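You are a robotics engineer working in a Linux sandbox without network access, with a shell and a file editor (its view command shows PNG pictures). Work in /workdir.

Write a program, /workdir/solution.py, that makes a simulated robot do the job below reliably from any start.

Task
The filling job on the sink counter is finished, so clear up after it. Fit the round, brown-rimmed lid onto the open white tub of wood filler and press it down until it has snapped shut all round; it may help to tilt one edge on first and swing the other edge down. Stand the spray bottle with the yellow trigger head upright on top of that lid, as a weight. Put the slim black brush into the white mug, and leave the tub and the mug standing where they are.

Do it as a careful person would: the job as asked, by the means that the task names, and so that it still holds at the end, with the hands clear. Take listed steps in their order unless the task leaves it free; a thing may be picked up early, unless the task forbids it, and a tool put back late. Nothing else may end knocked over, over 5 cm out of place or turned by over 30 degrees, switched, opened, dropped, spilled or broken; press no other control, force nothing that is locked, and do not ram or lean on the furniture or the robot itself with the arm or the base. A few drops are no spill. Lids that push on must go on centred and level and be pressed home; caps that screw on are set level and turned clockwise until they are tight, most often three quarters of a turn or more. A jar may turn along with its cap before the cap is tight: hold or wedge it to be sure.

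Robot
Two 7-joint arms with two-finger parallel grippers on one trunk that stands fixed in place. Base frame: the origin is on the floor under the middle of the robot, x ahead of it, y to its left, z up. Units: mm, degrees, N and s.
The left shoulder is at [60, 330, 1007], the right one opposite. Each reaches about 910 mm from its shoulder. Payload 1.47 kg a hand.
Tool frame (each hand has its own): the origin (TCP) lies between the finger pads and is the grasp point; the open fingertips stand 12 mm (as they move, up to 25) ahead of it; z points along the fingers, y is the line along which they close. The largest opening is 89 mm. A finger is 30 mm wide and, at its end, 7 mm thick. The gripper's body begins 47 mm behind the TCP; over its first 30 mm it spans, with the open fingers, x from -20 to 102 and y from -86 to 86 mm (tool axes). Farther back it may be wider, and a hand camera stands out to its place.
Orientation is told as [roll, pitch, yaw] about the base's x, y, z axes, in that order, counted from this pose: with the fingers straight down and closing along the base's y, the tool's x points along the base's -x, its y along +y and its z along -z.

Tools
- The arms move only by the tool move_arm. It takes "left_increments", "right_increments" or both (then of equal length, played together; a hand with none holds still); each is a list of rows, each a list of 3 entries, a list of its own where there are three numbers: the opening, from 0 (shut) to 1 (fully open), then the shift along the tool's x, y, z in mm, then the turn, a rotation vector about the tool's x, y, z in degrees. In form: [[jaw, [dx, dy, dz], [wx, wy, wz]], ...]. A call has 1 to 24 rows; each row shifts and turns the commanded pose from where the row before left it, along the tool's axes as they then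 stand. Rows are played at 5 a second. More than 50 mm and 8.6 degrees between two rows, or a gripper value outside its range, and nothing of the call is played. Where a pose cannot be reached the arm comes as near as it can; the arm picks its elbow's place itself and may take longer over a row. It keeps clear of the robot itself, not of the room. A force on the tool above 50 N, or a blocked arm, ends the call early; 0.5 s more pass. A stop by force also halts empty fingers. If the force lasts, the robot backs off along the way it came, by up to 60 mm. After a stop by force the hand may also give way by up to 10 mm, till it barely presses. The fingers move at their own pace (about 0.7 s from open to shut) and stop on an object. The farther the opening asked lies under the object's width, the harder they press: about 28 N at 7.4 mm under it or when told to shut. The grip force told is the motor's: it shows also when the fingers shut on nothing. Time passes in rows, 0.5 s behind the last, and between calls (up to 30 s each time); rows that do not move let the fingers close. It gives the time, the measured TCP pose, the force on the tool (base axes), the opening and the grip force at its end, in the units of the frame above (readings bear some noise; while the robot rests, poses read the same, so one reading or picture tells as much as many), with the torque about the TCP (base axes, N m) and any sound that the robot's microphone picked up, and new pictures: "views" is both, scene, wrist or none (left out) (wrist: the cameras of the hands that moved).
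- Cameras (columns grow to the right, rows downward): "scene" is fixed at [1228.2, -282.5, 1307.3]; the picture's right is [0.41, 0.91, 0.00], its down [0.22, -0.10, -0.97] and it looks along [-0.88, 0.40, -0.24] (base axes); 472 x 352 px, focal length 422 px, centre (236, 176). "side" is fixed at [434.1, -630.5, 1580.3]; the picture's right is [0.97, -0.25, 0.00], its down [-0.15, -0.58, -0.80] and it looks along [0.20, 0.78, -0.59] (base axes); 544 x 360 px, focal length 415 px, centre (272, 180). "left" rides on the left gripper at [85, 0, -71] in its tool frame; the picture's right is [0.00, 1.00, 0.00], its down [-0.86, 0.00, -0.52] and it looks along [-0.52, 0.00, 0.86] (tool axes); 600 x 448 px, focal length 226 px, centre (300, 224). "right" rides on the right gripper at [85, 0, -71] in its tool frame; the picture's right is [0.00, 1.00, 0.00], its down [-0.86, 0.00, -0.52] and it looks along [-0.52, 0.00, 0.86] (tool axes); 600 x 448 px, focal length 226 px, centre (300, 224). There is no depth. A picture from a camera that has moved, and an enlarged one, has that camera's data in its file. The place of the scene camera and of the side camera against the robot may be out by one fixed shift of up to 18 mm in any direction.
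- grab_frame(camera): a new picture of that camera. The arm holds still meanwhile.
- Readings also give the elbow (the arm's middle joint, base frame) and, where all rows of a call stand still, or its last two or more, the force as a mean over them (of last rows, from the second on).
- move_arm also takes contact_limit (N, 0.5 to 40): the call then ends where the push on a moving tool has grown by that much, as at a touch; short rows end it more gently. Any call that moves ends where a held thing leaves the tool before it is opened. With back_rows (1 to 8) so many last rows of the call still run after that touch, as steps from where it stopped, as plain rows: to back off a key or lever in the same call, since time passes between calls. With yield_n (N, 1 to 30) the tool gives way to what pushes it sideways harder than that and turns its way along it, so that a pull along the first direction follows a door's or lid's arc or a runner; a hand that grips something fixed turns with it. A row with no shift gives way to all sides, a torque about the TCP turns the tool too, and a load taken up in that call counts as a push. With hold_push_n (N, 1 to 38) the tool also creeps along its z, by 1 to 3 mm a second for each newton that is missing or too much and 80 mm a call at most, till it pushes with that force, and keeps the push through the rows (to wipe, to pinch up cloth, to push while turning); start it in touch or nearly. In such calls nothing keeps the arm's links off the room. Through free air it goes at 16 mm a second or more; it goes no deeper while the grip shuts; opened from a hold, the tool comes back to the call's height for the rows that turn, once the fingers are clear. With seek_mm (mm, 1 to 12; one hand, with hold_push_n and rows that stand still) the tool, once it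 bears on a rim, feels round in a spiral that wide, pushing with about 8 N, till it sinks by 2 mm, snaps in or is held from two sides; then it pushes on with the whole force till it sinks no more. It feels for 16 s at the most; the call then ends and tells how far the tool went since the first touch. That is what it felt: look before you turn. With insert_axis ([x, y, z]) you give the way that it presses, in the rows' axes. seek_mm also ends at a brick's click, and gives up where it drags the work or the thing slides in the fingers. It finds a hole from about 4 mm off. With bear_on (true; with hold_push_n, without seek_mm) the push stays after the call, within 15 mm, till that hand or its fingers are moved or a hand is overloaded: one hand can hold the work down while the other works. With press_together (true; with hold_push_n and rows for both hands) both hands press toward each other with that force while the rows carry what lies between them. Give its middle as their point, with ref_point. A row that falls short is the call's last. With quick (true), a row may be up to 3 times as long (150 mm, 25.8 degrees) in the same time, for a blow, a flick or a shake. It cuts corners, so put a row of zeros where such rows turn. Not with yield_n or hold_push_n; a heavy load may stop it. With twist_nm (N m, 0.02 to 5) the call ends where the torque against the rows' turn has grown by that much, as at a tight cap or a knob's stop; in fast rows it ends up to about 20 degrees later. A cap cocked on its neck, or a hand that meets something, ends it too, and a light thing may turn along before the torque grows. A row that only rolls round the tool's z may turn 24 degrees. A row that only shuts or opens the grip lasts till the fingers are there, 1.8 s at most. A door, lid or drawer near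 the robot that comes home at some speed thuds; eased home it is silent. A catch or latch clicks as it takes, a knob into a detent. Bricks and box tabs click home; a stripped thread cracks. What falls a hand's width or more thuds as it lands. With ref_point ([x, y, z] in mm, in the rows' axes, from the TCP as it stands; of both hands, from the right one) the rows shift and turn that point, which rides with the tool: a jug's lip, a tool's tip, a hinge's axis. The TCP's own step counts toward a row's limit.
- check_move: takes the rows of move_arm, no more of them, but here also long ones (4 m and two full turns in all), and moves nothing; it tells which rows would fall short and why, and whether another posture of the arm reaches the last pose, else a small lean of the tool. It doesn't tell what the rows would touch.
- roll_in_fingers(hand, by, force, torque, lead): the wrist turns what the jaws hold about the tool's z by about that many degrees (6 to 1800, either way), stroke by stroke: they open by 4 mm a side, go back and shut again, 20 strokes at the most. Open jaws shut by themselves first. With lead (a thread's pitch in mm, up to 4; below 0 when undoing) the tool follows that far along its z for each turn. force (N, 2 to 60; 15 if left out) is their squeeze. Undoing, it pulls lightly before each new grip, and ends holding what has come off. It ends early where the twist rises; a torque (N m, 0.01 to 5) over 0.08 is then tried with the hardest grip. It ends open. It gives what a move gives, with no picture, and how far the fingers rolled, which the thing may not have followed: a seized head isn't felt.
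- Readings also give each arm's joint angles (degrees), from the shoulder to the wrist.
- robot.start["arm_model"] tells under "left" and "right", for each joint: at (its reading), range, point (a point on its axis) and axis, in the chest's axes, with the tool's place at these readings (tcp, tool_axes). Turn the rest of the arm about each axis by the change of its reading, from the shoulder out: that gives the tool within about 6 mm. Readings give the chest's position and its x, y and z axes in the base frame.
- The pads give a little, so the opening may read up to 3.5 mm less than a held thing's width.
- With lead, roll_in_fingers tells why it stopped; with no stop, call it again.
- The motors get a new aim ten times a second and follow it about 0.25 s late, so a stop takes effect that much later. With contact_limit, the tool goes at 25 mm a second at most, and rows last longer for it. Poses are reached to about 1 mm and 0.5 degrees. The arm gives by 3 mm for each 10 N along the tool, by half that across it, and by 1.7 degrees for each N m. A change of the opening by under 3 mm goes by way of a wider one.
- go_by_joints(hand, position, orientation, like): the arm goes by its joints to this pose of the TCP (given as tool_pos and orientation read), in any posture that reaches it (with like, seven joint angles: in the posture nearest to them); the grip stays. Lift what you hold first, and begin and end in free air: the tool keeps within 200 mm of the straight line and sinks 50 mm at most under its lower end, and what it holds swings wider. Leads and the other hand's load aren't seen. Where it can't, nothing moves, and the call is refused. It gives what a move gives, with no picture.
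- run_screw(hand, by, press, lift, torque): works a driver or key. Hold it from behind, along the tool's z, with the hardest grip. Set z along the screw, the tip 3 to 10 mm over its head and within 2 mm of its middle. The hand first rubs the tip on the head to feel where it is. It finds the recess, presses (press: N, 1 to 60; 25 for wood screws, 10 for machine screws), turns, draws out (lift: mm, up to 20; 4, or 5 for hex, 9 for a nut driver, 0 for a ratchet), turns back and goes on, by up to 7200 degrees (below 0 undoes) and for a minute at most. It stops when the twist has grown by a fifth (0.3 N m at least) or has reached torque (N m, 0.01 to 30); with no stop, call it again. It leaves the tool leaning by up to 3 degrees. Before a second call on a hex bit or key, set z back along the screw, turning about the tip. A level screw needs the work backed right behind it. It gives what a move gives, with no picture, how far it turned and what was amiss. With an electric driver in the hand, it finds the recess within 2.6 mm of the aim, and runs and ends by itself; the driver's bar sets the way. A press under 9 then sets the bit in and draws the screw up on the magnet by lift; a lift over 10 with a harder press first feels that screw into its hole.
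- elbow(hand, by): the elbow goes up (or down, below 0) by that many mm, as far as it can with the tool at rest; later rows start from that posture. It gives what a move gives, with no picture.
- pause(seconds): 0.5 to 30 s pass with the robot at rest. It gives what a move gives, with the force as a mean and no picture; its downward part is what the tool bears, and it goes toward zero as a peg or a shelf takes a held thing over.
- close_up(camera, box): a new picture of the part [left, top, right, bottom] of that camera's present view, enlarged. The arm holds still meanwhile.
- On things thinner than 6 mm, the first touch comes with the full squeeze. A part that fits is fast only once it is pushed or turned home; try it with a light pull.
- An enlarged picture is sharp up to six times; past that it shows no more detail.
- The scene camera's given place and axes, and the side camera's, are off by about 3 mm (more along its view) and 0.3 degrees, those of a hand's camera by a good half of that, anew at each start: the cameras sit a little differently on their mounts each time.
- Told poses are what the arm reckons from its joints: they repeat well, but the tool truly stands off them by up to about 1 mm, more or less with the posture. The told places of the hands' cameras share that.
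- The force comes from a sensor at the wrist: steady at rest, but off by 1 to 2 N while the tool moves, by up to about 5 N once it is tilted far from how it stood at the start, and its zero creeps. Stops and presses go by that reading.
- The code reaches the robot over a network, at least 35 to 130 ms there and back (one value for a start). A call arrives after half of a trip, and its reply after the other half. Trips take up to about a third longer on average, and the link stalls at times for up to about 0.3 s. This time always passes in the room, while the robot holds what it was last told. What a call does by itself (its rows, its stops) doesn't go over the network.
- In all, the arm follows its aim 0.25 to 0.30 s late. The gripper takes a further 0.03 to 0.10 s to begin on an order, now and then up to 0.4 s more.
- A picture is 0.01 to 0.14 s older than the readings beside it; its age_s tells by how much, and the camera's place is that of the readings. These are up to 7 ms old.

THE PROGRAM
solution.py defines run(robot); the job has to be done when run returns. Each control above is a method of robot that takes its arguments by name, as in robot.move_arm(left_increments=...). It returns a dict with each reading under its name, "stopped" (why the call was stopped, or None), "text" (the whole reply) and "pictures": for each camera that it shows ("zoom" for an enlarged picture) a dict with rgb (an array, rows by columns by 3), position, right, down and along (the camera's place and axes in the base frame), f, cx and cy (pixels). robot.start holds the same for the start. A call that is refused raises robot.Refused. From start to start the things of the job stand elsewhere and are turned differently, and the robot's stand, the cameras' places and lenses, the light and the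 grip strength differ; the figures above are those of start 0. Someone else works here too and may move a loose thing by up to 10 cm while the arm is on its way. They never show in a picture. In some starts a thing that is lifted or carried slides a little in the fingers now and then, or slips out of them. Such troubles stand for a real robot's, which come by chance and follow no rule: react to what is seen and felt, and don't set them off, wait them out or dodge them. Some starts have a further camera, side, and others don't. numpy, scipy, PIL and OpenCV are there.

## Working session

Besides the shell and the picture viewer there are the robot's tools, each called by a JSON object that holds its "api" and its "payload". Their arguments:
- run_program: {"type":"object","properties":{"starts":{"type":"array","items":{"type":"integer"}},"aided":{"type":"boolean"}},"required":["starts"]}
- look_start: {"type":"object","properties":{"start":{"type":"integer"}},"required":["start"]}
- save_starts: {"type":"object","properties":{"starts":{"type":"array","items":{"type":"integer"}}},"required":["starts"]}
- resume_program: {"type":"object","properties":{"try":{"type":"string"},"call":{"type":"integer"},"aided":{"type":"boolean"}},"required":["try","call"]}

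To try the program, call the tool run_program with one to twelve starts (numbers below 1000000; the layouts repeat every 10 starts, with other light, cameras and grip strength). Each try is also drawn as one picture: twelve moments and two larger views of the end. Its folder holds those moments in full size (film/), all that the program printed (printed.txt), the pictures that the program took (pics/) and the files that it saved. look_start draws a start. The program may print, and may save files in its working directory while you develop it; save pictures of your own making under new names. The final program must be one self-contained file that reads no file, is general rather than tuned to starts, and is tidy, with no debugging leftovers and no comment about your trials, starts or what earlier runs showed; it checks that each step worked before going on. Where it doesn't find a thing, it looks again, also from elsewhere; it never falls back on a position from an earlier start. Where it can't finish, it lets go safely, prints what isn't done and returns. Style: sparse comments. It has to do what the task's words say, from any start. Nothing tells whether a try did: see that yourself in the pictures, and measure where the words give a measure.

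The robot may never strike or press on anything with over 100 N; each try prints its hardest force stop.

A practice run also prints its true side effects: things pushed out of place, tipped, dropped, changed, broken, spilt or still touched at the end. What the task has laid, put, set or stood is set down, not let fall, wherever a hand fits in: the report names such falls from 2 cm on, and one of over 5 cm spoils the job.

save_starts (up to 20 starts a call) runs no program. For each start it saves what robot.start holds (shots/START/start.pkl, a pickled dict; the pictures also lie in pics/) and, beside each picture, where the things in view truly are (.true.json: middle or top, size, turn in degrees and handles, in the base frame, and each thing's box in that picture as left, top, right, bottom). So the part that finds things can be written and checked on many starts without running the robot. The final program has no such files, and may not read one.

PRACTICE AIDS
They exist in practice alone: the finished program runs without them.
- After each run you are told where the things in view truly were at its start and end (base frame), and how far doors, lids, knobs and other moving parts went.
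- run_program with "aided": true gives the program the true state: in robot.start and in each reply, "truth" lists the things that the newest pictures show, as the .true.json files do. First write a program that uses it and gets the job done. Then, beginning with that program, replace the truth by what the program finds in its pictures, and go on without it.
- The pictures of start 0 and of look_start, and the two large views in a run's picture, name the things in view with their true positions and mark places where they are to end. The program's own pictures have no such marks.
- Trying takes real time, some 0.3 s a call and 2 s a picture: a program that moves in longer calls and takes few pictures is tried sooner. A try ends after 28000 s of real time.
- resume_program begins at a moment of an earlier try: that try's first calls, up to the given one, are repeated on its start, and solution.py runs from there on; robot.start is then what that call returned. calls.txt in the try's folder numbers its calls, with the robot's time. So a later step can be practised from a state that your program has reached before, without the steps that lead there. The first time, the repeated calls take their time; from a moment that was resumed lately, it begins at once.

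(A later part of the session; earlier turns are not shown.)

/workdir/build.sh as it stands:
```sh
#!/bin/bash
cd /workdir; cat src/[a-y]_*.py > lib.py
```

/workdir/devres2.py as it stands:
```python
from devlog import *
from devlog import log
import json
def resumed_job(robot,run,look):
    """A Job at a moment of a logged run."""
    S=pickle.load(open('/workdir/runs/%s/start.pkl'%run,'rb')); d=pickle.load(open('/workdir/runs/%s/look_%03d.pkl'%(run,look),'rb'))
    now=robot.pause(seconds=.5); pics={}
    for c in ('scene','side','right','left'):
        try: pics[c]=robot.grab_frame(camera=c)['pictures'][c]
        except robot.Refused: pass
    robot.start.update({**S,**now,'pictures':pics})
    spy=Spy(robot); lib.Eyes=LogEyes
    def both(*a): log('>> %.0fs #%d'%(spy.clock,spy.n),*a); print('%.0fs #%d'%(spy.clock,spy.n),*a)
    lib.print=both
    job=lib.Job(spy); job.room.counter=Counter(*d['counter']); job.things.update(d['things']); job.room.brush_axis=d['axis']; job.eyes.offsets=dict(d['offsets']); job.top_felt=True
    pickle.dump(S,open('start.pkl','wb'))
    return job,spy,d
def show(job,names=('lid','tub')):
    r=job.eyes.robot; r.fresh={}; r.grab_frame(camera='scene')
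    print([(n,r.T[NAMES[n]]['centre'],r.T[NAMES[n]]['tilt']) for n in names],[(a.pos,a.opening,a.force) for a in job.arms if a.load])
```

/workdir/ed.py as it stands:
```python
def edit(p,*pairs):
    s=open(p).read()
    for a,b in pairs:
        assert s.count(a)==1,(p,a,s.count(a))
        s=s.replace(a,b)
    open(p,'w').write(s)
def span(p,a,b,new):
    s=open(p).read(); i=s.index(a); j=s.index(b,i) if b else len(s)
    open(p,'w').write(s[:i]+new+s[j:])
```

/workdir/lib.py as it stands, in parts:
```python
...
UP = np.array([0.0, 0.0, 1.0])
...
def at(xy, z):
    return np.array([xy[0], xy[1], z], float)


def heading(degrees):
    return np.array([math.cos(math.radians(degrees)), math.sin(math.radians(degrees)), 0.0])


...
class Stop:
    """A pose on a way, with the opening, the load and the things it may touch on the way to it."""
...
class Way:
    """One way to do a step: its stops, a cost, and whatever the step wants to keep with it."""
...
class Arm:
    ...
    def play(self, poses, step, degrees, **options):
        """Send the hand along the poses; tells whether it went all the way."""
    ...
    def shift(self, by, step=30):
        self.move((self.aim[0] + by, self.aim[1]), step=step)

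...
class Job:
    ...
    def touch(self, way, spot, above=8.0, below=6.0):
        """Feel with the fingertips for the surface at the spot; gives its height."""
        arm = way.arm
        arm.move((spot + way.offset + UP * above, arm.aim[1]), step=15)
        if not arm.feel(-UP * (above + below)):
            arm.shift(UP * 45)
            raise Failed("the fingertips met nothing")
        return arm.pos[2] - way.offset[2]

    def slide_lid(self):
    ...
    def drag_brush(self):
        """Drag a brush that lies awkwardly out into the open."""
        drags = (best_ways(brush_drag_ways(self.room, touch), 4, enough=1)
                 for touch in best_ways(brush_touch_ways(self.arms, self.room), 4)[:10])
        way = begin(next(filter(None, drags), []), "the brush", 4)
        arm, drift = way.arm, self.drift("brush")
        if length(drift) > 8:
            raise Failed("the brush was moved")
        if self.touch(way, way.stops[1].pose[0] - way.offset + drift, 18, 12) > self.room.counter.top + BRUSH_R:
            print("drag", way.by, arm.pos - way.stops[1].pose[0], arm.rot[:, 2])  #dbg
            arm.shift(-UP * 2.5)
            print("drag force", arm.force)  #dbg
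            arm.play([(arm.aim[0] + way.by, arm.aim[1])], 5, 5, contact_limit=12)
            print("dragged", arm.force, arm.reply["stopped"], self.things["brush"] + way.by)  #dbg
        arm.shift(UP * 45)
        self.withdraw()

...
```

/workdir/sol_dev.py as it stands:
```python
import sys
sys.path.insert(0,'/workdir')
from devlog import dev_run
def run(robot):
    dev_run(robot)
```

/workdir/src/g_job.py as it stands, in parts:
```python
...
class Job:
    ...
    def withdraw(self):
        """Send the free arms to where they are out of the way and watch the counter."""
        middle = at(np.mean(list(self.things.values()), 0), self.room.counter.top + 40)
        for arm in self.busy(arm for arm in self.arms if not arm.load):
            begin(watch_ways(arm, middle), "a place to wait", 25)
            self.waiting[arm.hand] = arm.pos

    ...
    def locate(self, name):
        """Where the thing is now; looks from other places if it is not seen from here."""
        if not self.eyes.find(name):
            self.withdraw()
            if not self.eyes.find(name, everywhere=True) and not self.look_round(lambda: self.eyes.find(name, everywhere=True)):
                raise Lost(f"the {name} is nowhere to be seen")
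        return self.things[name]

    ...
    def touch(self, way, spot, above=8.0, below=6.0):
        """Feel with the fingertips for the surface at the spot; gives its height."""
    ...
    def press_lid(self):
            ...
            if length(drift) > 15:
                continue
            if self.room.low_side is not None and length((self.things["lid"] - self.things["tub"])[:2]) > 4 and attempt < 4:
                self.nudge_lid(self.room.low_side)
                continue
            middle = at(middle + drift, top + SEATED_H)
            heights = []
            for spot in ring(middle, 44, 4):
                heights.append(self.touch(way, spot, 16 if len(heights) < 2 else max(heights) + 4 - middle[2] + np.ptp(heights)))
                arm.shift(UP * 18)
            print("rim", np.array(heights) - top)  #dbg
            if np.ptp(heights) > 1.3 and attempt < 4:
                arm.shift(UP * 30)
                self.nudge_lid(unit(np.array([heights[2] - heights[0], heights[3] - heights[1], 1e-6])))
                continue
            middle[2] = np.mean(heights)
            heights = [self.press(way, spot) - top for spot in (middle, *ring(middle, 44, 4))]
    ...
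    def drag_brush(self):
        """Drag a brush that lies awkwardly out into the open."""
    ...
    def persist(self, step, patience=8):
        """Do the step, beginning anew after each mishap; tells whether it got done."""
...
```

```bash
cd /workdir && python - <<'E'
from ed import *
edit('src/g_job.py',('heights.append(self.touch(way, spot, 16 if len(heights) < 2 else max(heights) + 4 - middle[2] + np.ptp(heights)))',
 'above = 16 if len(heights) < 2 else max(heights) + 4 - middle[2] + np.ptp(heights)\n                heights.append(self.touch(way, spot, above, 9))'))
E
./build.sh; cat > solution.py <<'E'
import sys
sys.path.insert(0,'/workdir')
from devres2 import *
def run(robot):
    job,spy,d=resumed_job(robot,'055_start110',39)
    job.room.handle=heading(-45); job.room.sound='snap'
    job.withdraw(); job.locate('brush'); show(job,('brush','mug'))
    # first put it where start 110 had it
    orig=lib.brush_drag_ways
    def to_awkward(room,touch):
        by=at(np.array([705,98,0])-room.things['brush'],0); pos,rot=touch.stops[1].pose
        stops=[Stop(pos+by+UP*r,rot,0,['brush','counter']) for r in (0,45)]
        return [Way(touch.arm,touch.stops+stops,0,by=by,offset=touch.offset)]
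    lib.brush_drag_ways=to_awkward
    try: job.drag_brush()
    except lib.Failed as e: print(e)
    lib.brush_drag_ways=orig
    job.locate('brush'); show(job,('brush','mug')); print(spy.T[NAMES['brush']]['yaw'])
    for k in range(3):
        job.drag_brush(); job.locate('brush'); show(job,('brush','mug')); print(spy.T[NAMES['brush']]['yaw'])
    print(job.persist(job.stow_brush))
E
```

```text
(no output)
```

{"api": "resume_program", "payload": {"try": "055_start110", "call": 293, "aided": true}}

```text
start 110: the program ran to its end; ended at 532 s after 205 calls; force stops 0; side effects: none; picture: runs/056_start110/film.png
truly, at the start (base frame, mm): wood filler tub middle [685.0, -110.0, 990.0], turned 163.0 degrees; spray bottle of green cleaner middle [663.0, 207.0, 1064.0], turned -45.0 degrees; lid middle [581.0, -213.0, 950.0], turned -45.0 degrees; black detail brush middle [638.0, 60.0, 949.0], turned -123.0 degrees; enamel mug middle [768.0, 24.0, 985.0], turned -45.0 degrees; spray trigger middle [642.0, 228.0, 1196.0], turned to -0.0 degrees (shut 0.0, open 18.0); spray head middle [657.0, 213.0, 1100.0], turned -45.0 degrees
truly, at the end (base frame, mm): wood filler tub middle [686.0, -109.0, 990.0], turned 164.0 degrees; spray bottle of green cleaner middle [684.0, -107.0, 1157.0], turned -42.0 degrees; lid middle [686.0, -109.0, 1033.0], turned -47.0 degrees; black detail brush middle [785.0, 42.0, 1012.0], turned 178.0 degrees; enamel mug middle [768.0, 24.0, 985.0], turned -45.0 degrees; spray trigger middle [663.0, -87.0, 1289.0], turned to -0.0 degrees (shut 0.0, open 18.0); spray head middle [679.0, -101.0, 1193.0], turned -42.0 degrees
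truly, parts that move: spray trigger turns from 0 (shut) to 18 (open) degrees: -0 at the start, -0 to -0 on the way, -0 at the end; swing spout turns from -35 (shut) to 70 (open) degrees: 0 at the start, 0 to 0 on the way, 0 at the end; hot tap turns from 0 (shut) to 85 (open) degrees: 0 at the start, 0 to 0 on the way, 0 at the end; cold tap turns from 0 (shut) to 85 (open) degrees: 0 at the start, 0 to 0 on the way, 0 at the end
[('brush', [638.0, 60.0, 949.0], 1), ('mug', [768.0, 24.0, 985.0], 0)] []
345s #21 drag [61.8 41.3  0. ] [ 0.5  0.4 -4.1] [ 0.3  0.4 -0.9]
346s #22 drag force [0.5 0.4 2.1]
350s #23 dragged [-0.6 -0.5  4.8] None [705.5  99.  950.3]
[('brush', [685.0, 103.0, 949.0], 1), ('mug', [768.0, 24.0, 985.0], 0)] []
-122.0
382s #50 drag [-90.   3.   0.] [ 2.7  1.  -3.5] [ 0.4 -0.3 -0.9]
383s #51 drag force [ 0.4 -0.1  2.5]
387s #52 dragged [0.5 0.1 3.2] None [602.5 105.1 950.3]
[('brush', [592.0, 106.0, 949.0], 1), ('mug', [768.0, 24.0, 985.0], 0)] []
-122.0
422s #83 drag [ -1.6 -50.    0. ] [ 0.7  0.8 -1.8] [-0. -0. -1.]
422s #84 drag force [0.1 0.4 3.7]
425s #85 dragged [0.5 3.5 5.9] None [595.8  54.5 950.3]
[('brush', [589.0, 64.0, 949.0], 1), ('mug', [768.0, 24.0, 985.0], 0)] []
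-122.0
450s #111 drag [ 1.5 50.   0. ] [ 1.4  0.7 -1.8] [ 0.  0. -1.]
451s #112 drag force [0.1 0.4 2.7]
453s #113 dragged [-0.1 -0.4  2.9] None [595.9 112.2 950.3]
[('brush', [591.0, 113.0, 949.0], 1), ('mug', [768.0, 24.0, 985.0], 0)] []
-122.0
491s #162 brush (1, 136, 0, 0, 1) left [ 0.3  0.4 -0.8]
511s #176 in mug True [2.9 0.3 1.4] 8.8
True
```

```bash
cd /workdir && python - <<'E'
from ed import *
span('src/g_job.py','        if self.touch(way, way.stops[1].pose[0] - way.offset + drift','        arm.shift(UP * 45)\n        self.withdraw()\n\n    def carry_brush','''        self.touch(way, way.stops[1].pose[0] - way.offset + drift, 18, 16)
        print("drag", way.by, arm.pos - way.stops[1].pose[0], arm.rot[:, 2])  #dbg
        arm.shift(-UP * 3)
        arm.play([(arm.aim[0] + way.by, arm.aim[1])], 5, 5, contact_limit=12)
''')
E
./build.sh; echo 0.5 > noside.txt; cp sol_dev.py solution.py; sed -n '/def drag_brush/,/def carry_brush/p' lib.py
```

```text
    def drag_brush(self):
        """Drag a brush that lies awkwardly out into the open."""
        drags = (best_ways(brush_drag_ways(self.room, touch), 4, enough=1)
                 for touch in best_ways(brush_touch_ways(self.arms, self.room), 4)[:10])
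        way = begin(next(filter(None, drags), []), "the brush", 4)
        arm, drift = way.arm, self.drift("brush")
        if length(drift) > 8:
            raise Failed("the brush was moved")
        self.touch(way, way.stops[1].pose[0] - way.offset + drift, 18, 16)
        print("drag", way.by, arm.pos - way.stops[1].pose[0], arm.rot[:, 2])  #dbg
        arm.shift(-UP * 3)
        arm.play([(arm.aim[0] + way.by, arm.aim[1])], 5, 5, contact_limit=12)
        arm.shift(UP * 45)
        self.withdraw()

    def carry_brush(self, arm):
```

{"api": "run_program", "payload": {"starts": [78,79,80,81,82,83,84,85,86,87,88,89], "aided": true}}

```text
start 78: the program ran to its end; ended at 569 s after 473 calls; force stops 0; side effects: none; picture: runs/057_start78/film.png
truly, at the start (base frame, mm): wood filler tub middle [628.0, -175.0, 990.0], turned -45.0 degrees; spray bottle of green cleaner middle [590.0, 138.0, 1064.0], turned -45.0 degrees; lid middle [508.0, -281.0, 950.0], turned -45.0 degrees; black detail brush middle [563.0, -109.0, 949.0], turned 43.0 degrees; enamel mug middle [695.0, -45.0, 985.0], turned -45.0 degrees; spray trigger middle [570.0, 158.0, 1196.0], turned to -0.0 degrees (shut 0.0, open 18.0); spray head middle [585.0, 143.0, 1100.0], turned -45.0 degrees
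truly, at the end (base frame, mm): wood filler tub middle [627.0, -175.0, 990.0], turned -45.0 degrees; spray bottle of green cleaner middle [636.0, -176.0, 1157.0], turned -94.0 degrees; lid middle [627.0, -175.0, 1033.0], turned -46.0 degrees; black detail brush middle [699.0, -40.0, 1006.0], turned -12.0 degrees; enamel mug middle [695.0, -45.0, 985.0], turned -45.0 degrees; spray head middle [636.0, -169.0, 1193.0], turned -92.0 degrees; spray trigger middle [637.0, -147.0, 1289.0], turned to -0.0 degrees (shut 0.0, open 18.0)
truly, parts that move: spray trigger turns from 0 (shut) to 18 (open) degrees: -0 at the start, -0 to -0 on the way, -0 at the end; swing spout turns from -35 (shut) to 70 (open) degrees: 0 at the start, 0 to 0 on the way, 0 at the end; hot tap turns from 0 (shut) to 85 (open) degrees: 0 at the start, 0 to 0 on the way, 0 at the end; cold tap turns from 0 (shut) to 85 (open) degrees: 0 at the start, 0 to 0 on the way, 0 at the end
NO SIDE
258s #194 the bottle has slid in the fingers
404s #337 the brush slipped out of the fingers
485s #385 the brush slipped out of the fingers
end 567s 472 calls

start 79: the program ran to its end; ended at 428 s after 339 calls; force stops 0; side effects: none; picture: runs/057_start79/film.png
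truly, at the start (base frame, mm): wood filler tub middle [625.0, -143.0, 990.0], turned 166.0 degrees; spray bottle of green cleaner middle [578.0, 181.0, 1064.0], turned -45.0 degrees; lid middle [496.0, -240.0, 950.0], turned -45.0 degrees; black detail brush middle [570.0, 19.0, 949.0], turned 65.0 degrees; enamel mug middle [728.0, 4.0, 985.0], turned 118.0 degrees; spray trigger middle [557.0, 201.0, 1196.0], turned to -0.0 degrees (shut 0.0, open 18.0); spray head middle [572.0, 186.0, 1100.0], turned -45.0 degrees
truly, at the end (base frame, mm): wood filler tub middle [624.0, -141.0, 990.0], turned 165.0 degrees; spray bottle of green cleaner middle [627.0, -144.0, 1157.0], turned -35.0 degrees; lid middle [624.0, -141.0, 1033.0], turned -43.0 degrees; black detail brush middle [751.0, -9.0, 1004.0], turned 173.0 degrees; enamel mug middle [728.0, 4.0, 985.0], turned 118.0 degrees; spray trigger middle [604.0, -127.0, 1289.0], turned to -0.0 degrees (shut 0.0, open 18.0); spray head middle [621.0, -140.0, 1193.0], turned -35.0 degrees
truly, parts that move: spray trigger turns from 0 (shut) to 18 (open) degrees: -0 at the start, -0 to -0 on the way, -0 at the end; swing spout turns from -35 (shut) to 70 (open) degrees: 0 at the start, 0 to 0 on the way, 0 at the end; hot tap turns from 0 (shut) to 85 (open) degrees: 0 at the start, 0 to 0 on the way, 0 at the end; cold tap turns from 0 (shut) to 85 (open) degrees: 0 at the start, 0 to 0 on the way, 0 at the end
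NO SIDE
end 426s 339 calls

start 80: the program ran to its end; ended at 424 s after 378 calls; force stops 0; side effects: none; picture: runs/057_start80/film.png
truly, at the start (base frame, mm): wood filler tub middle [685.0, -109.0, 990.0], turned 164.0 degrees; spray bottle of green cleaner middle [662.0, 207.0, 1064.0], turned -45.0 degrees; lid middle [581.0, -213.0, 950.0], turned -45.0 degrees; black detail brush middle [638.0, 60.0, 949.0], turned -123.0 degrees; enamel mug middle [768.0, 24.0, 985.0], turned -45.0 degrees; spray trigger middle [642.0, 228.0, 1196.0], turned to -0.0 degrees (shut 0.0, open 18.0); spray head middle [657.0, 213.0, 1100.0], turned -45.0 degrees
truly, at the end (base frame, mm): wood filler tub middle [685.0, -109.0, 990.0], turned 163.0 degrees; spray bottle of green cleaner middle [684.0, -106.0, 1157.0], turned -47.0 degrees; lid middle [685.0, -109.0, 1033.0], turned -45.0 degrees; black detail brush middle [775.0, 41.0, 1005.0], turned 171.0 degrees; enamel mug middle [768.0, 24.0, 985.0], turned -45.0 degrees; spray trigger middle [665.0, -84.0, 1289.0], turned to -0.0 degrees (shut 0.0, open 18.0); spray head middle [679.0, -100.0, 1193.0], turned -47.0 degrees
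truly, parts that move: spray trigger turns from 0 (shut) to 18 (open) degrees: -0 at the start, -0 to -0 on the way, -0 at the end; swing spout turns from -35 (shut) to 70 (open) degrees: 0 at the start, 0 to 0 on the way, 0 at the end; hot tap turns from 0 (shut) to 85 (open) degrees: 0 at the start, 0 to 0 on the way, 0 at the end; cold tap turns from 0 (shut) to 85 (open) degrees: 0 at the start, 0 to 0 on the way, 0 at the end
341s #283 the brush did not come between the fingers
end 421s 378 calls

start 81: the program ran to its end; ended at 375 s after 348 calls; force stops 0; side effects: none; picture: runs/057_start81/film.png
truly, at the start (base frame, mm): wood filler tub middle [685.0, -174.0, 990.0], turned -143.0 degrees; spray bottle of green cleaner middle [617.0, 182.0, 1064.0], turned -45.0 degrees; lid middle [535.0, -238.0, 950.0], turned -45.0 degrees; black detail brush middle [571.0, -26.0, 949.0], turned 65.0 degrees; enamel mug middle [723.0, -1.0, 985.0], turned -45.0 degrees; spray trigger middle [597.0, 202.0, 1196.0], turned to -0.0 degrees (shut 0.0, open 18.0); spray head middle [612.0, 187.0, 1100.0], turned -45.0 degrees
truly, at the end (base frame, mm): wood filler tub middle [685.0, -173.0, 990.0], turned -143.0 degrees; spray bottle of green cleaner middle [688.0, -176.0, 1157.0], turned -54.0 degrees; lid middle [685.0, -173.0, 1033.0], turned -45.0 degrees; black detail brush middle [717.0, -13.0, 1011.0], turned 99.0 degrees; enamel mug middle [722.0, 1.0, 985.0], turned -45.0 degrees; spray trigger middle [670.0, -153.0, 1289.0], turned to -0.0 degrees (shut 0.0, open 18.0); spray head middle [683.0, -170.0, 1193.0], turned -54.0 degrees
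truly, parts that move: spray trigger turns from 0 (shut) to 18 (open) degrees: -0 at the start, -0 to -0 on the way, -0 at the end; swing spout turns from -35 (shut) to 70 (open) degrees: 0 at the start, 0 to 0 on the way, 0 at the end; hot tap turns from 0 (shut) to 85 (open) degrees: 0 at the start, 0 to 0 on the way, 0 at the end; cold tap turns from 0 (shut) to 85 (open) degrees: 0 at the start, 0 to 0 on the way, 0 at the end
end 374s 348 calls

start 82: the program ran to its end; ended at 357 s after 334 calls; force stops 0; side effects: none; picture: runs/057_start82/film.png
truly, at the start (base frame, mm): wood filler tub middle [664.0, -128.0, 990.0], turned 20.0 degrees; spray bottle of green cleaner middle [611.0, 188.0, 1064.0], turned -45.0 degrees; lid middle [529.0, -232.0, 950.0], turned -45.0 degrees; black detail brush middle [567.0, 45.0, 949.0], turned 87.0 degrees; enamel mug middle [716.0, 5.0, 985.0], turned -45.0 degrees; spray trigger middle [590.0, 209.0, 1196.0], turned to -0.0 degrees (shut 0.0, open 18.0); spray head middle [606.0, 193.0, 1100.0], turned -45.0 degrees
truly, at the end (base frame, mm): wood filler tub middle [664.0, -127.0, 990.0], turned 21.0 degrees; spray bottle of green cleaner middle [665.0, -129.0, 1157.0], turned -54.0 degrees; lid middle [664.0, -127.0, 1033.0], turned -46.0 degrees; black detail brush middle [733.0, 20.0, 1012.0], turned 178.0 degrees; enamel mug middle [716.0, 5.0, 985.0], turned -45.0 degrees; spray trigger middle [648.0, -106.0, 1289.0], turned to -0.0 degrees (shut 0.0, open 18.0); spray head middle [661.0, -123.0, 1193.0], turned -54.0 degrees
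truly, parts that move: spray trigger turns from 0 (shut) to 18 (open) degrees: -0 at the start, -0 to -0 on the way, -0 at the end; swing spout turns from -35 (shut) to 70 (open) degrees: 0 at the start, 0 to 0 on the way, 0 at the end; hot tap turns from 0 (shut) to 85 (open) degrees: 0 at the start, 0 to 0 on the way, 0 at the end; cold tap turns from 0 (shut) to 85 (open) degrees: 0 at the start, 0 to 0 on the way, 0 at the end
end 355s 334 calls

start 83: the program ran to its end; ended at 713 s after 557 calls; force stops 0; side effects: none; picture: runs/057_start83/film.png
truly, at the start (base frame, mm): wood filler tub middle [624.0, -172.0, 990.0], turned 120.0 degrees; spray bottle of green cleaner middle [572.0, 175.0, 1064.0], turned -45.0 degrees; lid middle [490.0, -245.0, 950.0], turned -45.0 degrees; black detail brush middle [549.0, 35.0, 949.0], turned -92.0 degrees; enamel mug middle [740.0, -36.0, 985.0], turned 87.0 degrees; spray trigger middle [552.0, 195.0, 1196.0], turned to -0.0 degrees (shut 0.0, open 18.0); spray head middle [567.0, 180.0, 1100.0], turned -45.0 degrees
truly, at the end (base frame, mm): wood filler tub middle [623.0, -171.0, 990.0], turned 120.0 degrees; spray bottle of green cleaner middle [624.0, -171.0, 1157.0], turned -50.0 degrees; lid middle [623.0, -171.0, 1033.0], turned -44.0 degrees; black detail brush middle [717.0, -16.0, 949.0], turned 54.0 degrees; enamel mug middle [740.0, -36.0, 985.0], turned 87.0 degrees; spray trigger middle [605.0, -149.0, 1289.0], turned to -0.0 degrees (shut 0.0, open 18.0); spray head middle [619.0, -165.0, 1193.0], turned -50.0 degrees
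truly, parts that move: spray trigger turns from 0 (shut) to 18 (open) degrees: -0 at the start, -0 to -0 on the way, -0 at the end; swing spout turns from -35 (shut) to 70 (open) degrees: 0 at the start, 0 to 0 on the way, 0 at the end; hot tap turns from 0 (shut) to 85 (open) degrees: 0 at the start, 0 to 0 on the way, 0 at the end; cold tap turns from 0 (shut) to 85 (open) degrees: 0 at the start, 0 to 0 on the way, 0 at the end
NO SIDE
321s #245 the brush slipped out of the fingers
380s #279 drag [-127.2   26.7    0. ] [-0.5  1.  -1.6] [ 0.5 -0.5 -0.7]
414s #298 drag [-127.7   24.3    0. ] [ 0.4  2.5 -1.8] [ 0.5 -0.5 -0.7]
448s #317 drag [-128.   23.    0.] [ 0.1  2.5 -1.8] [ 0.5 -0.5 -0.7]
462s #324 there is no way to bring the brush into the mug
484s #348 drag [-128.1   21.9    0. ] [ 0.1  2.  -1.7] [ 0.5 -0.5 -0.7]
515s #367 drag [-128.3   20.8    0. ] [-0.1  0.6 -1.5] [ 0.6 -0.4 -0.7]
546s #386 drag [-128.4   20.3    0. ] [-1.   1.7 -2. ] [ 0.5 -0.4 -0.7]
560s #393 there is no way to bring the brush into the mug
579s #417 drag [-128.7   18.1    0. ] [-0.2  2.7 -2.1] [ 0.6 -0.4 -0.7]
610s #436 drag [-128.9   16.9    0. ] [ 0.6  1.4 -1.4] [ 0.4 -0.3 -0.9]
641s #455 drag [-129.1   14.9    0. ] [-0.   2.4 -1.8] [ 0.6 -0.4 -0.7]
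654s #462 there is no way to bring the brush into the mug
673s #486 drag [-129.3   13.9    0. ] [-1.1  1.1 -1.8] [ 0.6 -0.4 -0.7]
687s #496 no free way to the brush
687s #511 no free way to the brush
687s #526 no free way to the brush
687s #541 no free way to the brush
687s #556 Not done: putting the brush into the mug.
end 687s 556 calls

start 84: the program ran to its end; ended at 690 s after 560 calls; force stops 0; side effects: none; picture: runs/057_start84/film.png
truly, at the start (base frame, mm): wood filler tub middle [420.0, -569.0, 990.0], turned -90.0 degrees; spray bottle of green cleaner middle [615.0, -320.0, 1064.0], turned -90.0 degrees; lid middle [260.0, -559.0, 950.0], turned -90.0 degrees; black detail brush middle [438.0, -374.0, 949.0], turned 101.0 degrees; enamel mug middle [560.0, -524.0, 985.0], turned -90.0 degrees; spray head middle [615.0, -313.0, 1100.0], turned -90.0 degrees; spray trigger middle [615.0, -291.0, 1196.0], turned to -0.0 degrees (shut 0.0, open 18.0)
truly, at the end (base frame, mm): wood filler tub middle [420.0, -569.0, 990.0], turned -90.0 degrees; spray bottle of green cleaner middle [420.0, -565.0, 1158.0], turned -94.0 degrees; lid middle [420.0, -569.0, 1034.0], turned -91.0 degrees; black detail brush middle [565.0, -524.0, 1004.0], turned 90.0 degrees; enamel mug middle [560.0, -524.0, 985.0], turned -90.0 degrees; spray trigger middle [422.0, -536.0, 1290.0], turned to -0.0 degrees (shut 0.0, open 18.0); spray head middle [420.0, -558.0, 1195.0], turned -94.0 degrees
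truly, parts that move: spray trigger turns from 0 (shut) to 18 (open) degrees: -0 at the start, -0 to -0 on the way, -0 at the end; swing spout turns from -35 (shut) to 70 (open) degrees: 0 at the start, 0 to 0 on the way, 0 at the end; hot tap turns from 0 (shut) to 85 (open) degrees: 0 at the start, 0 to 0 on the way, 0 at the end; cold tap turns from 0 (shut) to 85 (open) degrees: 0 at the start, 0 to 0 on the way, 0 at the end
NO SIDE
130s #89 the lid is not seen in the fingers
188s #130 the lid is not seen in the fingers
229s #171 the lid is not seen in the fingers
296s #212 the lid is not seen in the fingers
356s #272 the lid is not seen in the fingers
400s #313 the lid is not seen in the fingers
end 689s 560 calls

start 85: the program ran to its end; ended at 362 s after 313 calls; force stops 0; side effects: none; picture: runs/057_start85/film.png
truly, at the start (base frame, mm): wood filler tub middle [662.0, -138.0, 990.0], turned -45.0 degrees; spray bottle of green cleaner middle [624.0, 175.0, 1064.0], turned -45.0 degrees; lid middle [542.0, -244.0, 950.0], turned -45.0 degrees; black detail brush middle [548.0, 50.0, 949.0], turned -175.0 degrees; enamel mug middle [768.0, -23.0, 985.0], turned 89.0 degrees; spray trigger middle [604.0, 195.0, 1196.0], turned to -0.0 degrees (shut 0.0, open 18.0); spray head middle [619.0, 180.0, 1100.0], turned -45.0 degrees
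truly, at the end (base frame, mm): wood filler tub middle [662.0, -137.0, 990.0], turned -45.0 degrees; spray bottle of green cleaner middle [661.0, -137.0, 1157.0], turned -49.0 degrees; lid middle [662.0, -137.0, 1033.0], turned -45.0 degrees; black detail brush middle [747.0, 23.0, 1013.0], turned 179.0 degrees; enamel mug middle [719.0, 32.0, 985.0], turned 90.0 degrees; spray trigger middle [642.0, -115.0, 1289.0], turned to -0.0 degrees (shut 0.0, open 18.0); spray head middle [656.0, -131.0, 1193.0], turned -49.0 degrees
truly, parts that move: spray trigger turns from 0 (shut) to 18 (open) degrees: -0 at the start, -0 to -0 on the way, -0 at the end; swing spout turns from -35 (shut) to 70 (open) degrees: 0 at the start, 0 to 0 on the way, 0 at the end; hot tap turns from 0 (shut) to 85 (open) degrees: 0 at the start, 0 to 0 on the way, 0 at the end; cold tap turns from 0 (shut) to 85 (open) degrees: 0 at the start, 0 to 0 on the way, 0 at the end
NO SIDE
end 360s 313 calls

start 86: the program ran to its end; ended at 383 s after 340 calls; force stops 0; side effects: none; picture: runs/057_start86/film.png
truly, at the start (base frame, mm): wood filler tub middle [654.0, -139.0, 990.0], turned -31.0 degrees; spray bottle of green cleaner middle [630.0, 169.0, 1064.0], turned -45.0 degrees; lid middle [546.0, -249.0, 950.0], turned -45.0 degrees; black detail brush middle [584.0, -13.0, 949.0], turned 62.0 degrees; enamel mug middle [771.0, -32.0, 985.0], turned 100.0 degrees; spray trigger middle [610.0, 190.0, 1196.0], turned to -0.0 degrees (shut 0.0, open 18.0); spray head middle [625.0, 175.0, 1100.0], turned -45.0 degrees
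truly, at the end (base frame, mm): wood filler tub middle [653.0, -138.0, 990.0], turned -31.0 degrees; spray bottle of green cleaner middle [654.0, -135.0, 1157.0], turned -47.0 degrees; lid middle [653.0, -138.0, 1033.0], turned -46.0 degrees; black detail brush middle [799.0, -56.0, 1011.0], turned 146.0 degrees; enamel mug middle [771.0, -32.0, 985.0], turned 100.0 degrees; spray trigger middle [634.0, -114.0, 1289.0], turned to -0.0 degrees (shut 0.0, open 18.0); spray head middle [649.0, -130.0, 1193.0], turned -47.0 degrees
truly, parts that move: spray trigger turns from 0 (shut) to 18 (open) degrees: -0 at the start, -0 to -0 on the way, -0 at the end; swing spout turns from -35 (shut) to 70 (open) degrees: 0 at the start, 0 to 0 on the way, 0 at the end; hot tap turns from 0 (shut) to 85 (open) degrees: 0 at the start, 0 to 0 on the way, 0 at the end; cold tap turns from 0 (shut) to 85 (open) degrees: 0 at the start, 0 to 0 on the way, 0 at the end
end 382s 340 calls

start 87: the program ran to its end; ended at 373 s after 336 calls; force stops 0; side effects: none; picture: runs/057_start87/film.png
truly, at the start (base frame, mm): wood filler tub middle [714.0, -143.0, 990.0], turned 45.0 degrees; spray bottle of green cleaner middle [695.0, 175.0, 1064.0], turned -45.0 degrees; lid middle [613.0, -245.0, 950.0], turned -45.0 degrees; black detail brush middle [658.0, -60.0, 949.0], turned 51.0 degrees; enamel mug middle [774.0, 28.0, 985.0], turned -42.0 degrees; spray trigger middle [675.0, 195.0, 1196.0], turned to -0.0 degrees (shut 0.0, open 18.0); spray head middle [690.0, 180.0, 1100.0], turned -45.0 degrees
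truly, at the end (base frame, mm): wood filler tub middle [712.0, -142.0, 990.0], turned 45.0 degrees; spray bottle of green cleaner middle [715.0, -141.0, 1157.0], turned -42.0 degrees; lid middle [712.0, -142.0, 1033.0], turned -48.0 degrees; black detail brush middle [736.0, 34.0, 1013.0], turned 22.0 degrees; enamel mug middle [776.0, 29.0, 985.0], turned -42.0 degrees; spray trigger middle [694.0, -121.0, 1289.0], turned to -0.0 degrees (shut 0.0, open 18.0); spray head middle [709.0, -136.0, 1193.0], turned -42.0 degrees
truly, parts that move: spray trigger turns from 0 (shut) to 18 (open) degrees: -0 at the start, -0 to -0 on the way, -0 at the end; swing spout turns from -35 (shut) to 70 (open) degrees: 0 at the start, 0 to 0 on the way, 0 at the end; hot tap turns from 0 (shut) to 85 (open) degrees: 0 at the start, 0 to 0 on the way, 0 at the end; cold tap turns from 0 (shut) to 85 (open) degrees: 0 at the start, 0 to 0 on the way, 0 at the end
end 370s 335 calls

start 88: the program ran to its end; ended at 379 s after 333 calls; force stops 0; side effects: none; picture: runs/057_start88/film.png
truly, at the start (base frame, mm): wood filler tub middle [628.0, -175.0, 990.0], turned -45.0 degrees; spray bottle of green cleaner middle [590.0, 138.0, 1064.0], turned -45.0 degrees; lid middle [508.0, -281.0, 950.0], turned -45.0 degrees; black detail brush middle [563.0, -109.0, 949.0], turned 43.0 degrees; enamel mug middle [695.0, -44.0, 985.0], turned -45.0 degrees; spray trigger middle [570.0, 159.0, 1196.0], turned to -0.0 degrees (shut 0.0, open 18.0); spray head middle [585.0, 143.0, 1100.0], turned -45.0 degrees
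truly, at the end (base frame, mm): wood filler tub middle [628.0, -175.0, 990.0], turned -45.0 degrees; spray bottle of green cleaner middle [630.0, -175.0, 1157.0], turned -47.0 degrees; lid middle [628.0, -175.0, 1033.0], turned -45.0 degrees; black detail brush middle [709.0, -36.0, 1013.0], turned 148.0 degrees; enamel mug middle [689.0, -41.0, 985.0], turned -44.0 degrees; spray trigger middle [610.0, -154.0, 1289.0], turned to -0.0 degrees (shut 0.0, open 18.0); spray head middle [625.0, -169.0, 1193.0], turned -47.0 degrees
truly, parts that move: spray trigger turns from 0 (shut) to 18 (open) degrees: -0 at the start, -0 to -0 on the way, -0 at the end; swing spout turns from -35 (shut) to 70 (open) degrees: 0 at the start, 0 to 0 on the way, 0 at the end; hot tap turns from 0 (shut) to 85 (open) degrees: 0 at the start, 0 to 0 on the way, 0 at the end; cold tap turns from 0 (shut) to 85 (open) degrees: 0 at the start, 0 to 0 on the way, 0 at the end
NO SIDE
313s #253 the brush did not come between the fingers
end 378s 332 calls

start 89: the program ran to its end; ended at 499 s after 474 calls; force stops 0; side effects: none; picture: runs/057_start89/film.png
truly, at the start (base frame, mm): wood filler tub middle [625.0, -143.0, 990.0], turned 166.0 degrees; spray bottle of green cleaner middle [578.0, 180.0, 1064.0], turned -45.0 degrees; lid middle [496.0, -240.0, 950.0], turned -45.0 degrees; black detail brush middle [570.0, 19.0, 949.0], turned 65.0 degrees; enamel mug middle [728.0, 3.0, 985.0], turned 118.0 degrees; spray trigger middle [557.0, 201.0, 1196.0], turned to -0.0 degrees (shut 0.0, open 18.0); spray head middle [572.0, 186.0, 1100.0], turned -45.0 degrees
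truly, at the end (base frame, mm): wood filler tub middle [618.0, -137.0, 990.0], turned 165.0 degrees; spray bottle of green cleaner middle [620.0, -136.0, 1158.0], turned -33.0 degrees; lid middle [617.0, -137.0, 1034.0], turned -42.0 degrees; black detail brush middle [749.0, -2.0, 1004.0], turned -156.0 degrees; enamel mug middle [728.0, 3.0, 985.0], turned 118.0 degrees; spray trigger middle [596.0, -120.0, 1290.0], turned to -0.0 degrees (shut 0.0, open 18.0); spray head middle [614.0, -132.0, 1195.0], turned -33.0 degrees
truly, parts that move: spray trigger turns from 0 (shut) to 18 (open) degrees: -0 at the start, -0 to -0 on the way, -0 at the end; swing spout turns from -35 (shut) to 70 (open) degrees: 0 at the start, 0 to 0 on the way, 0 at the end; hot tap turns from 0 (shut) to 85 (open) degrees: 0 at the start, 0 to 0 on the way, 0 at the end; cold tap turns from 0 (shut) to 85 (open) degrees: 0 at the start, 0 to 0 on the way, 0 at the end
384s #335 the brush did not come between the fingers
422s #382 the brush slipped out of the fingers
end 497s 474 calls
```

```bash
cd /workdir && grep -n "heard\|>> .* rim\|pressed\|askew\|held_lid" runs/057_start89/log.txt | cut -c1-220; echo; grep -n "heard\|>> \|askew\|held_lid" runs/057_start84/log.txt | grep -v swing | cut -c1-220; echo; grep -n "heard\|>> .* rim\|pressed" runs/057_start8[0-35-8]/log.txt | cut -c1-220
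```

```text
23:  123s #106 L16 held_lid True [   0.4   -0.3   62.8   15.2  625.2 -142. ] sc76/77,98/100 ri24/59,43/51 le57/64,66/66 si89/89,56/100 rel err [-0.8 -0.7 -0.4] true rel [  0.   0. 195.] tilt 15
24:  125s #111 L17 held_lid True [   0.1   -0.4   63.1   15.2  625.6 -141.9] sc70/77,98/100 ri29/69,36/51 le57/64,87/96 si87/89,47/100 rel err [-0.6 -0.3 -0.6] true rel [ -1.   1. 130.] tilt 15
25:  134s #119 L18 held_lid True [   0.2   -0.1   63.    12.9  623.4 -141.4] sc69/77,72/98 ri32/73,23/48 le31/60,71/81 si87/87,28/100 rel err [-0.2  0.1 -0.4] true rel [  2.  -1. 100.] tilt 13
26:    askew [ 621.6 -141.7 1032.1    3.7   -1.   619.9 -141.5]
28:>> 173s #145 rim [92.2 96.2 96.8 92.2]
34:    heard 178  snap
35:>> 215s #188 rim [93.9 93.9 94.1 93.8]
36:>> 253s #216 pressed [93.4 93.3 93.2 93.5 93.4] snap

1:>> NO SIDE
24:  130s #89 L16 held_lid the lid is not seen in the fingers [-0.   0.2 71.4  3.9] sc0/0 ri43/68 le0/0 tilt 1
25:>> 130s #89 the lid is not seen in the fingers
33:  188s #130 L24 held_lid the lid is not seen in the fingers [ 0.5  0.1 68.3  3.9] sc0/0 ri42/68 le0/0 tilt 1
34:>> 188s #130 the lid is not seen in the fingers
42:  229s #171 L32 held_lid the lid is not seen in the fingers [ 0.9  0.4 59.1  1.7] sc0/0 ri43/54 le0/0 tilt 1
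43:>> 229s #171 the lid is not seen in the fingers
51:  296s #212 L40 held_lid the lid is not seen in the fingers [-1.6  0.6 72.2  1. ] sc0/0 ri42/66 le0/0 tilt 1
52:>> 296s #212 the lid is not seen in the fingers
63:  356s #272 L51 held_lid the lid is not seen in the fingers [ 0.5  0.1 69.9  3.9] sc0/0 ri44/68 le0/0 tilt 2
64:>> 356s #272 the lid is not seen in the fingers
72:  400s #313 L59 held_lid the lid is not seen in the fingers [-0.1 -0.  71.8  3.9] sc0/0 ri42/68 le0/0 tilt 1
73:>> 400s #313 the lid is not seen in the fingers
81:  473s #359 L67 held_lid True [   2.5   -1.1   64.4    1.5  420.9 -568.5] sc40/40,90/95 ri45/66,64/66 le24/24,38/56 rel err [-0.8  0.4 -0.4] true rel [  2.   1. 207.] tilt 1
82:  476s #363 L68 held_lid True [   2.5   -0.9   63.8    1.5  421.  -569.2] sc55/55,40/45 ri47/66,87/100 le26/28,10/12 rel err [0.1 1.5 0. ] true rel [  0.   0. 143.] tilt 1
83:  486s #370 L69 held_lid True [   2.6   -0.8   64.2    1.8  421.1 -569.4] sc28/28,38/43 ri55/66,62/93 le16/16,10/10 rel err [0.4 0.8 0. ] true rel [  0.  -2. 101.] tilt 12
85:    heard 385  snap
86:>> 519s #394 rim [93.9 93.8 93.8 93.8]
87:>> 549s #415 pressed [93.3 93.3 93.2 93.2 93.5] snap
103:>> 611s #470 lowered 10.199976387706783 [-0.4 -1.3 -0.2] 50.9
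105:>> 612s #474 down [-0.2  0.2  2.2]
113:>> 653s #516 brush (1, 136, 0, 0, 1) right [0.8 0.3 0.4]
116:>> 671s #528 in mug True [ 0.4 -1.3 -2.7] 8.8
124:>> 689s #560 Done: shutting the tub.
125:>> 689s #560 Done: standing the bottle on the lid.
126:>> 689s #560 Done: putting the brush into the mug.

runs/057_start80/log.txt:27:>> 165s #135 rim [92.4 92.9 92.4 93.1]
runs/057_start80/log.txt:28:    heard 138  snap
runs/057_start80/log.txt:29:>> 208s #166 pressed [90.5 90.6 90.6 90.7 90.6] snap
runs/057_start81/log.txt:28:>> 179s #147 rim [93.6 93.7 93.1 92.8]
runs/057_start81/log.txt:29:    heard 150  snap
runs/057_start81/log.txt:30:>> 220s #177 pressed [92.1 92.2 92.4 92.2 92.1] snap
runs/057_start82/log.txt:27:>> 178s #148 rim [92.4 91.9 92.1 92.4]
runs/057_start82/log.txt:28:    heard 151  snap
runs/057_start82/log.txt:29:>> 219s #179 pressed [90.5 90.5 90.5 90.5 90.4] snap
runs/057_start83/log.txt:26:>> 168s #116 rim [93.  92.9 92.9 93.2]
runs/057_start83/log.txt:27:    heard 118  snap
runs/057_start83/log.txt:28:>> 205s #141 pressed [92.1 92.2 92.1 92.1 91.9] snap
runs/057_start85/log.txt:28:>> 171s #129 rim [92.2 91.9 92.7 92.5]
runs/057_start85/log.txt:29:    heard 132  snap
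runs/057_start85/log.txt:30:>> 211s #160 pressed [90.5 90.7 90.6 90.3 90.4] snap
runs/057_start86/log.txt:27:>> 179s #147 rim [92.2 91.8 92.3 92.7]
runs/057_start86/log.txt:28:    heard 150  snap
runs/057_start86/log.txt:29:>> 218s #177 pressed [90.7 90.7 90.5 90.8 90.6] snap
runs/057_start87/log.txt:27:>> 187s #147 rim [93.3 93.6 93.4 93.6]
runs/057_start87/log.txt:28:    heard 150  snap
runs/057_start87/log.txt:29:>> 228s #178 pressed [92.3 92.5 92.4 92.3 92.5] snap
runs/057_start88/log.txt:28:>> 172s #130 rim [92.2 92.3 92.4 92.4]
runs/057_start88/log.txt:29:    heard 132  snap
runs/057_start88/log.txt:30:>> 205s #154 pressed [91.2 91.  91.1 91.  91.1] snap
```

```bash
cd /workdir && sed -n '/brush (/,$p' runs/057_start83/log.txt | cut -c1-190 | head -40; cat sl.py
```

```text
>> 307s #240 brush (1, 136, 15, 0, -1) left [-0.8 -0.4  0.6]
    STOP 244 stopped in row 21 (left hand): the held thing left the tool; the commanded pose is now the measured one
>> 321s #245 the brush slipped out of the fingers
  327s #252 L34 tub 16 [ 622.8 -170.6  944.9] moved 0 merit 0.79 sc37/41 ri37/41 le42/48 err [-0.2  0.4 -0.1] 0.1s
  327s #255 L35 mug 16 [739.2 -50.3 944.9] moved 0 merit 1.41 sc81/89 ri44/50 le87/100 err [-0.   0.6 -0.1] 0.1s
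  327s #258 L36 bottle 16 [ 622.8 -169.2 1036.9] moved 0 merit 1.33 sc71/100 ri65/100 le85/100 err [-1.2  1.8 -1.1] 0.2s
  327s #261 L37 mug 16 [739.  -50.7 944.9] moved 0 merit 1.38 sc78/88 ri44/50 le86/100 err [-0.2  0.3 -0.1] 0.1s
  327s #264 L38 brush_in_mug False 0.22
  327s #267 L39 brush 380 [699.9  -2.7 949.6] moved 186 merit 1.34 sc4/4 ri100/100 le87/88 err [ 0.3  1.3 -0.4] yaw 0 33.9s
  327s #270 L40 brush 16 [700.4  -2.3 949.6] moved 1 merit 1.24 sc5/6 ri96/100 le81/93 err [ 0.8  1.8 -0.4] yaw 0 1.2s
  373s #277 L41 brush 16 [699.7  -1.5 949.6] moved 1 merit 0.78 sc4/6 ri43/43 le68/77 err [ 0.1  2.6 -0.4] yaw 1 1.1s
>> 380s #279 drag [-127.2   26.7    0. ] [-0.5  1.  -1.6] [ 0.5 -0.5 -0.7]
  394s #289 L42 brush 16 [701.2  -3.5 949.6] moved 3 merit 1.25 sc6/6 ri96/100 le80/90 err [ 1.6  1.7 -0.4] yaw 0 1.1s
  407s #296 L43 brush 16 [701.4  -1.1 949.6] moved 2 merit 0.83 sc6/6 ri40/43 le73/77 err [ 1.8  4.  -0.4] yaw 1 1.1s
>> 414s #298 drag [-127.7   24.3    0. ] [ 0.4  2.5 -1.8] [ 0.5 -0.5 -0.7]
  428s #308 L44 brush 16 [702.6  -4.4 949.6] moved 3 merit 1.27 sc6/6 ri97/100 le82/90 err [ 1.   1.8 -0.4] yaw 1 1.1s
  441s #315 L45 brush 16 [702.7  -2.4 949.6] moved 2 merit 0.86 sc4/4 ri42/43 le76/77 err [ 1.2  3.8 -0.4] yaw 1 1.1s
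>> 448s #317 drag [-128.   23.    0.] [ 0.1  2.5 -1.8] [ 0.5 -0.5 -0.7]
>> 462s #324 there is no way to bring the brush into the mug
  462s #327 L46 tub 16 [ 622.9 -170.7  944.9] moved 0 merit 0.80 sc39/43 ri37/41 le42/48 err [-0.1  0.3 -0.1] 0.1s
  462s #330 L47 mug 16 [739.2 -50.6 944.9] moved 0 merit 1.37 sc81/88 ri43/50 le83/100 err [-0.   0.4 -0.1] 0.1s
  462s #333 L48 bottle 16 [ 622.8 -169.4 1036.9] moved 0 merit 1.35 sc74/100 ri66/100 le84/100 err [-1.2  1.6 -1.1] 0.3s
  462s #336 L49 mug 16 [739.  -50.6 944.9] moved 0 merit 1.36 sc80/88 ri44/50 le83/100 err [-0.2  0.4 -0.1] 0.1s
  462s #339 L50 brush 16 [703.7  -5.4 949.6] moved 3 merit 1.22 sc4/4 ri95/100 le80/88 err [ 1.2  1.9 -0.4] yaw 0 1.2s
  477s #346 L51 brush 16 [703.7  -3.1 949.6] moved 2 merit 0.82 sc2/2 ri45/45 le71/77 err [ 1.2  4.2 -0.4] yaw 0 1.1s
>> 484s #348 drag [-128.1   21.9    0. ] [ 0.1  2.  -1.7] [ 0.5 -0.5 -0.7]
  497s #358 L52 brush 16 [704.7  -6.4 949.6] moved 3 merit 1.17 sc2/2 ri93/100 le76/86 err [ 1.1  1.9 -0.4] yaw 1 1.0s
  509s #365 L53 brush 16 [703.8  -5.8 949.6] moved 1 merit 0.77 sc2/2 ri45/45 le66/75 err [ 0.3  2.5 -0.4] yaw 1 0.8s
>> 515s #367 drag [-128.3   20.8    0. ] [-0.1  0.6 -1.5] [ 0.6 -0.4 -0.7]
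  529s #377 L54 brush 16 [704.9  -7.1 949.6] moved 2 merit 1.19 sc2/2 ri96/100 le77/86 err [ 1.4  1.3 -0.4] yaw 0 0.6s
  540s #384 L55 brush 16 [703.9  -6.3 949.6] moved 1 merit 0.69 sc2/2 ri40/45 le61/72 err [ 0.4  2.2 -0.4] yaw 1 0.7s
>> 546s #386 drag [-128.4   20.3    0. ] [-1.   1.7 -2. ] [ 0.5 -0.4 -0.7]
>> 560s #393 there is no way to bring the brush into the mug
  560s #396 L56 tub 16 [ 622.8 -170.7  944.9] moved 0 merit 0.80 sc39/43 ri37/41 le42/48 err [-0.2  0.3 -0.1] 0.1s
  560s #399 L57 mug 16 [739.1 -50.5 944.9] moved 0 merit 1.41 sc82/88 ri46/50 le83/100 err [-0.1  0.4 -0.1] 0.1s
  560s #402 L58 bottle 16 [ 622.8 -169.4 1036.9] moved 0 merit 1.35 sc74/100 ri65/100 le85/100 err [-1.2  1.6 -1.1] 0.2s
  560s #405 L59 mug 16 [739.  -50.6 944.9] moved 0 merit 1.37 sc80/88 ri45/50 le83/100 err [-0.2  0.4 -0.1] 0.1s
  560s #408 L60 brush 16 [706.   -8.  949.6] moved 3 merit 1.18 sc2/2 ri96/100 le75/86 err [ 1.5  1.6 -0.4] yaw 0 0.7s
  573s #415 L61 brush 16 [705.5  -5.9 949.6] moved 2 merit 0.76 sc2/2 ri45/47 le64/70 err [ 1.1  3.7 -0.4] yaw 0 0.7s
>> 579s #417 drag [-128.7   18.1    0. ] [-0.2  2.7 -2.1] [ 0.6 -0.4 -0.7]
import sys
from dset import *
run=glob.glob('/workdir/runs/'+sys.argv[1])[0]; ims=[]
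for n in sys.argv[2:]:
    d=load(run+'/look_%03d.pkl'%int(n))
    print(n,{k:(t['centre'],t['tilt']) for k,t in d['truth'].items() if k in NAMES.values()},{h:(a['pos'],a['opening']) for h,a in d['arms'].items()})
    for c in ('scene','side','right','left'):
        im=cv2.resize(d['pics'][c]['rgb'],(400,300),interpolation=cv2.INTER_AREA) if c in d['pics'] else np.zeros((300,400,3),np.uint8)
        cv2.putText(im,n+' '+c,(3,14),0,.5,(255,255,0)); ims.append(im)
sheet(ims,4)
```

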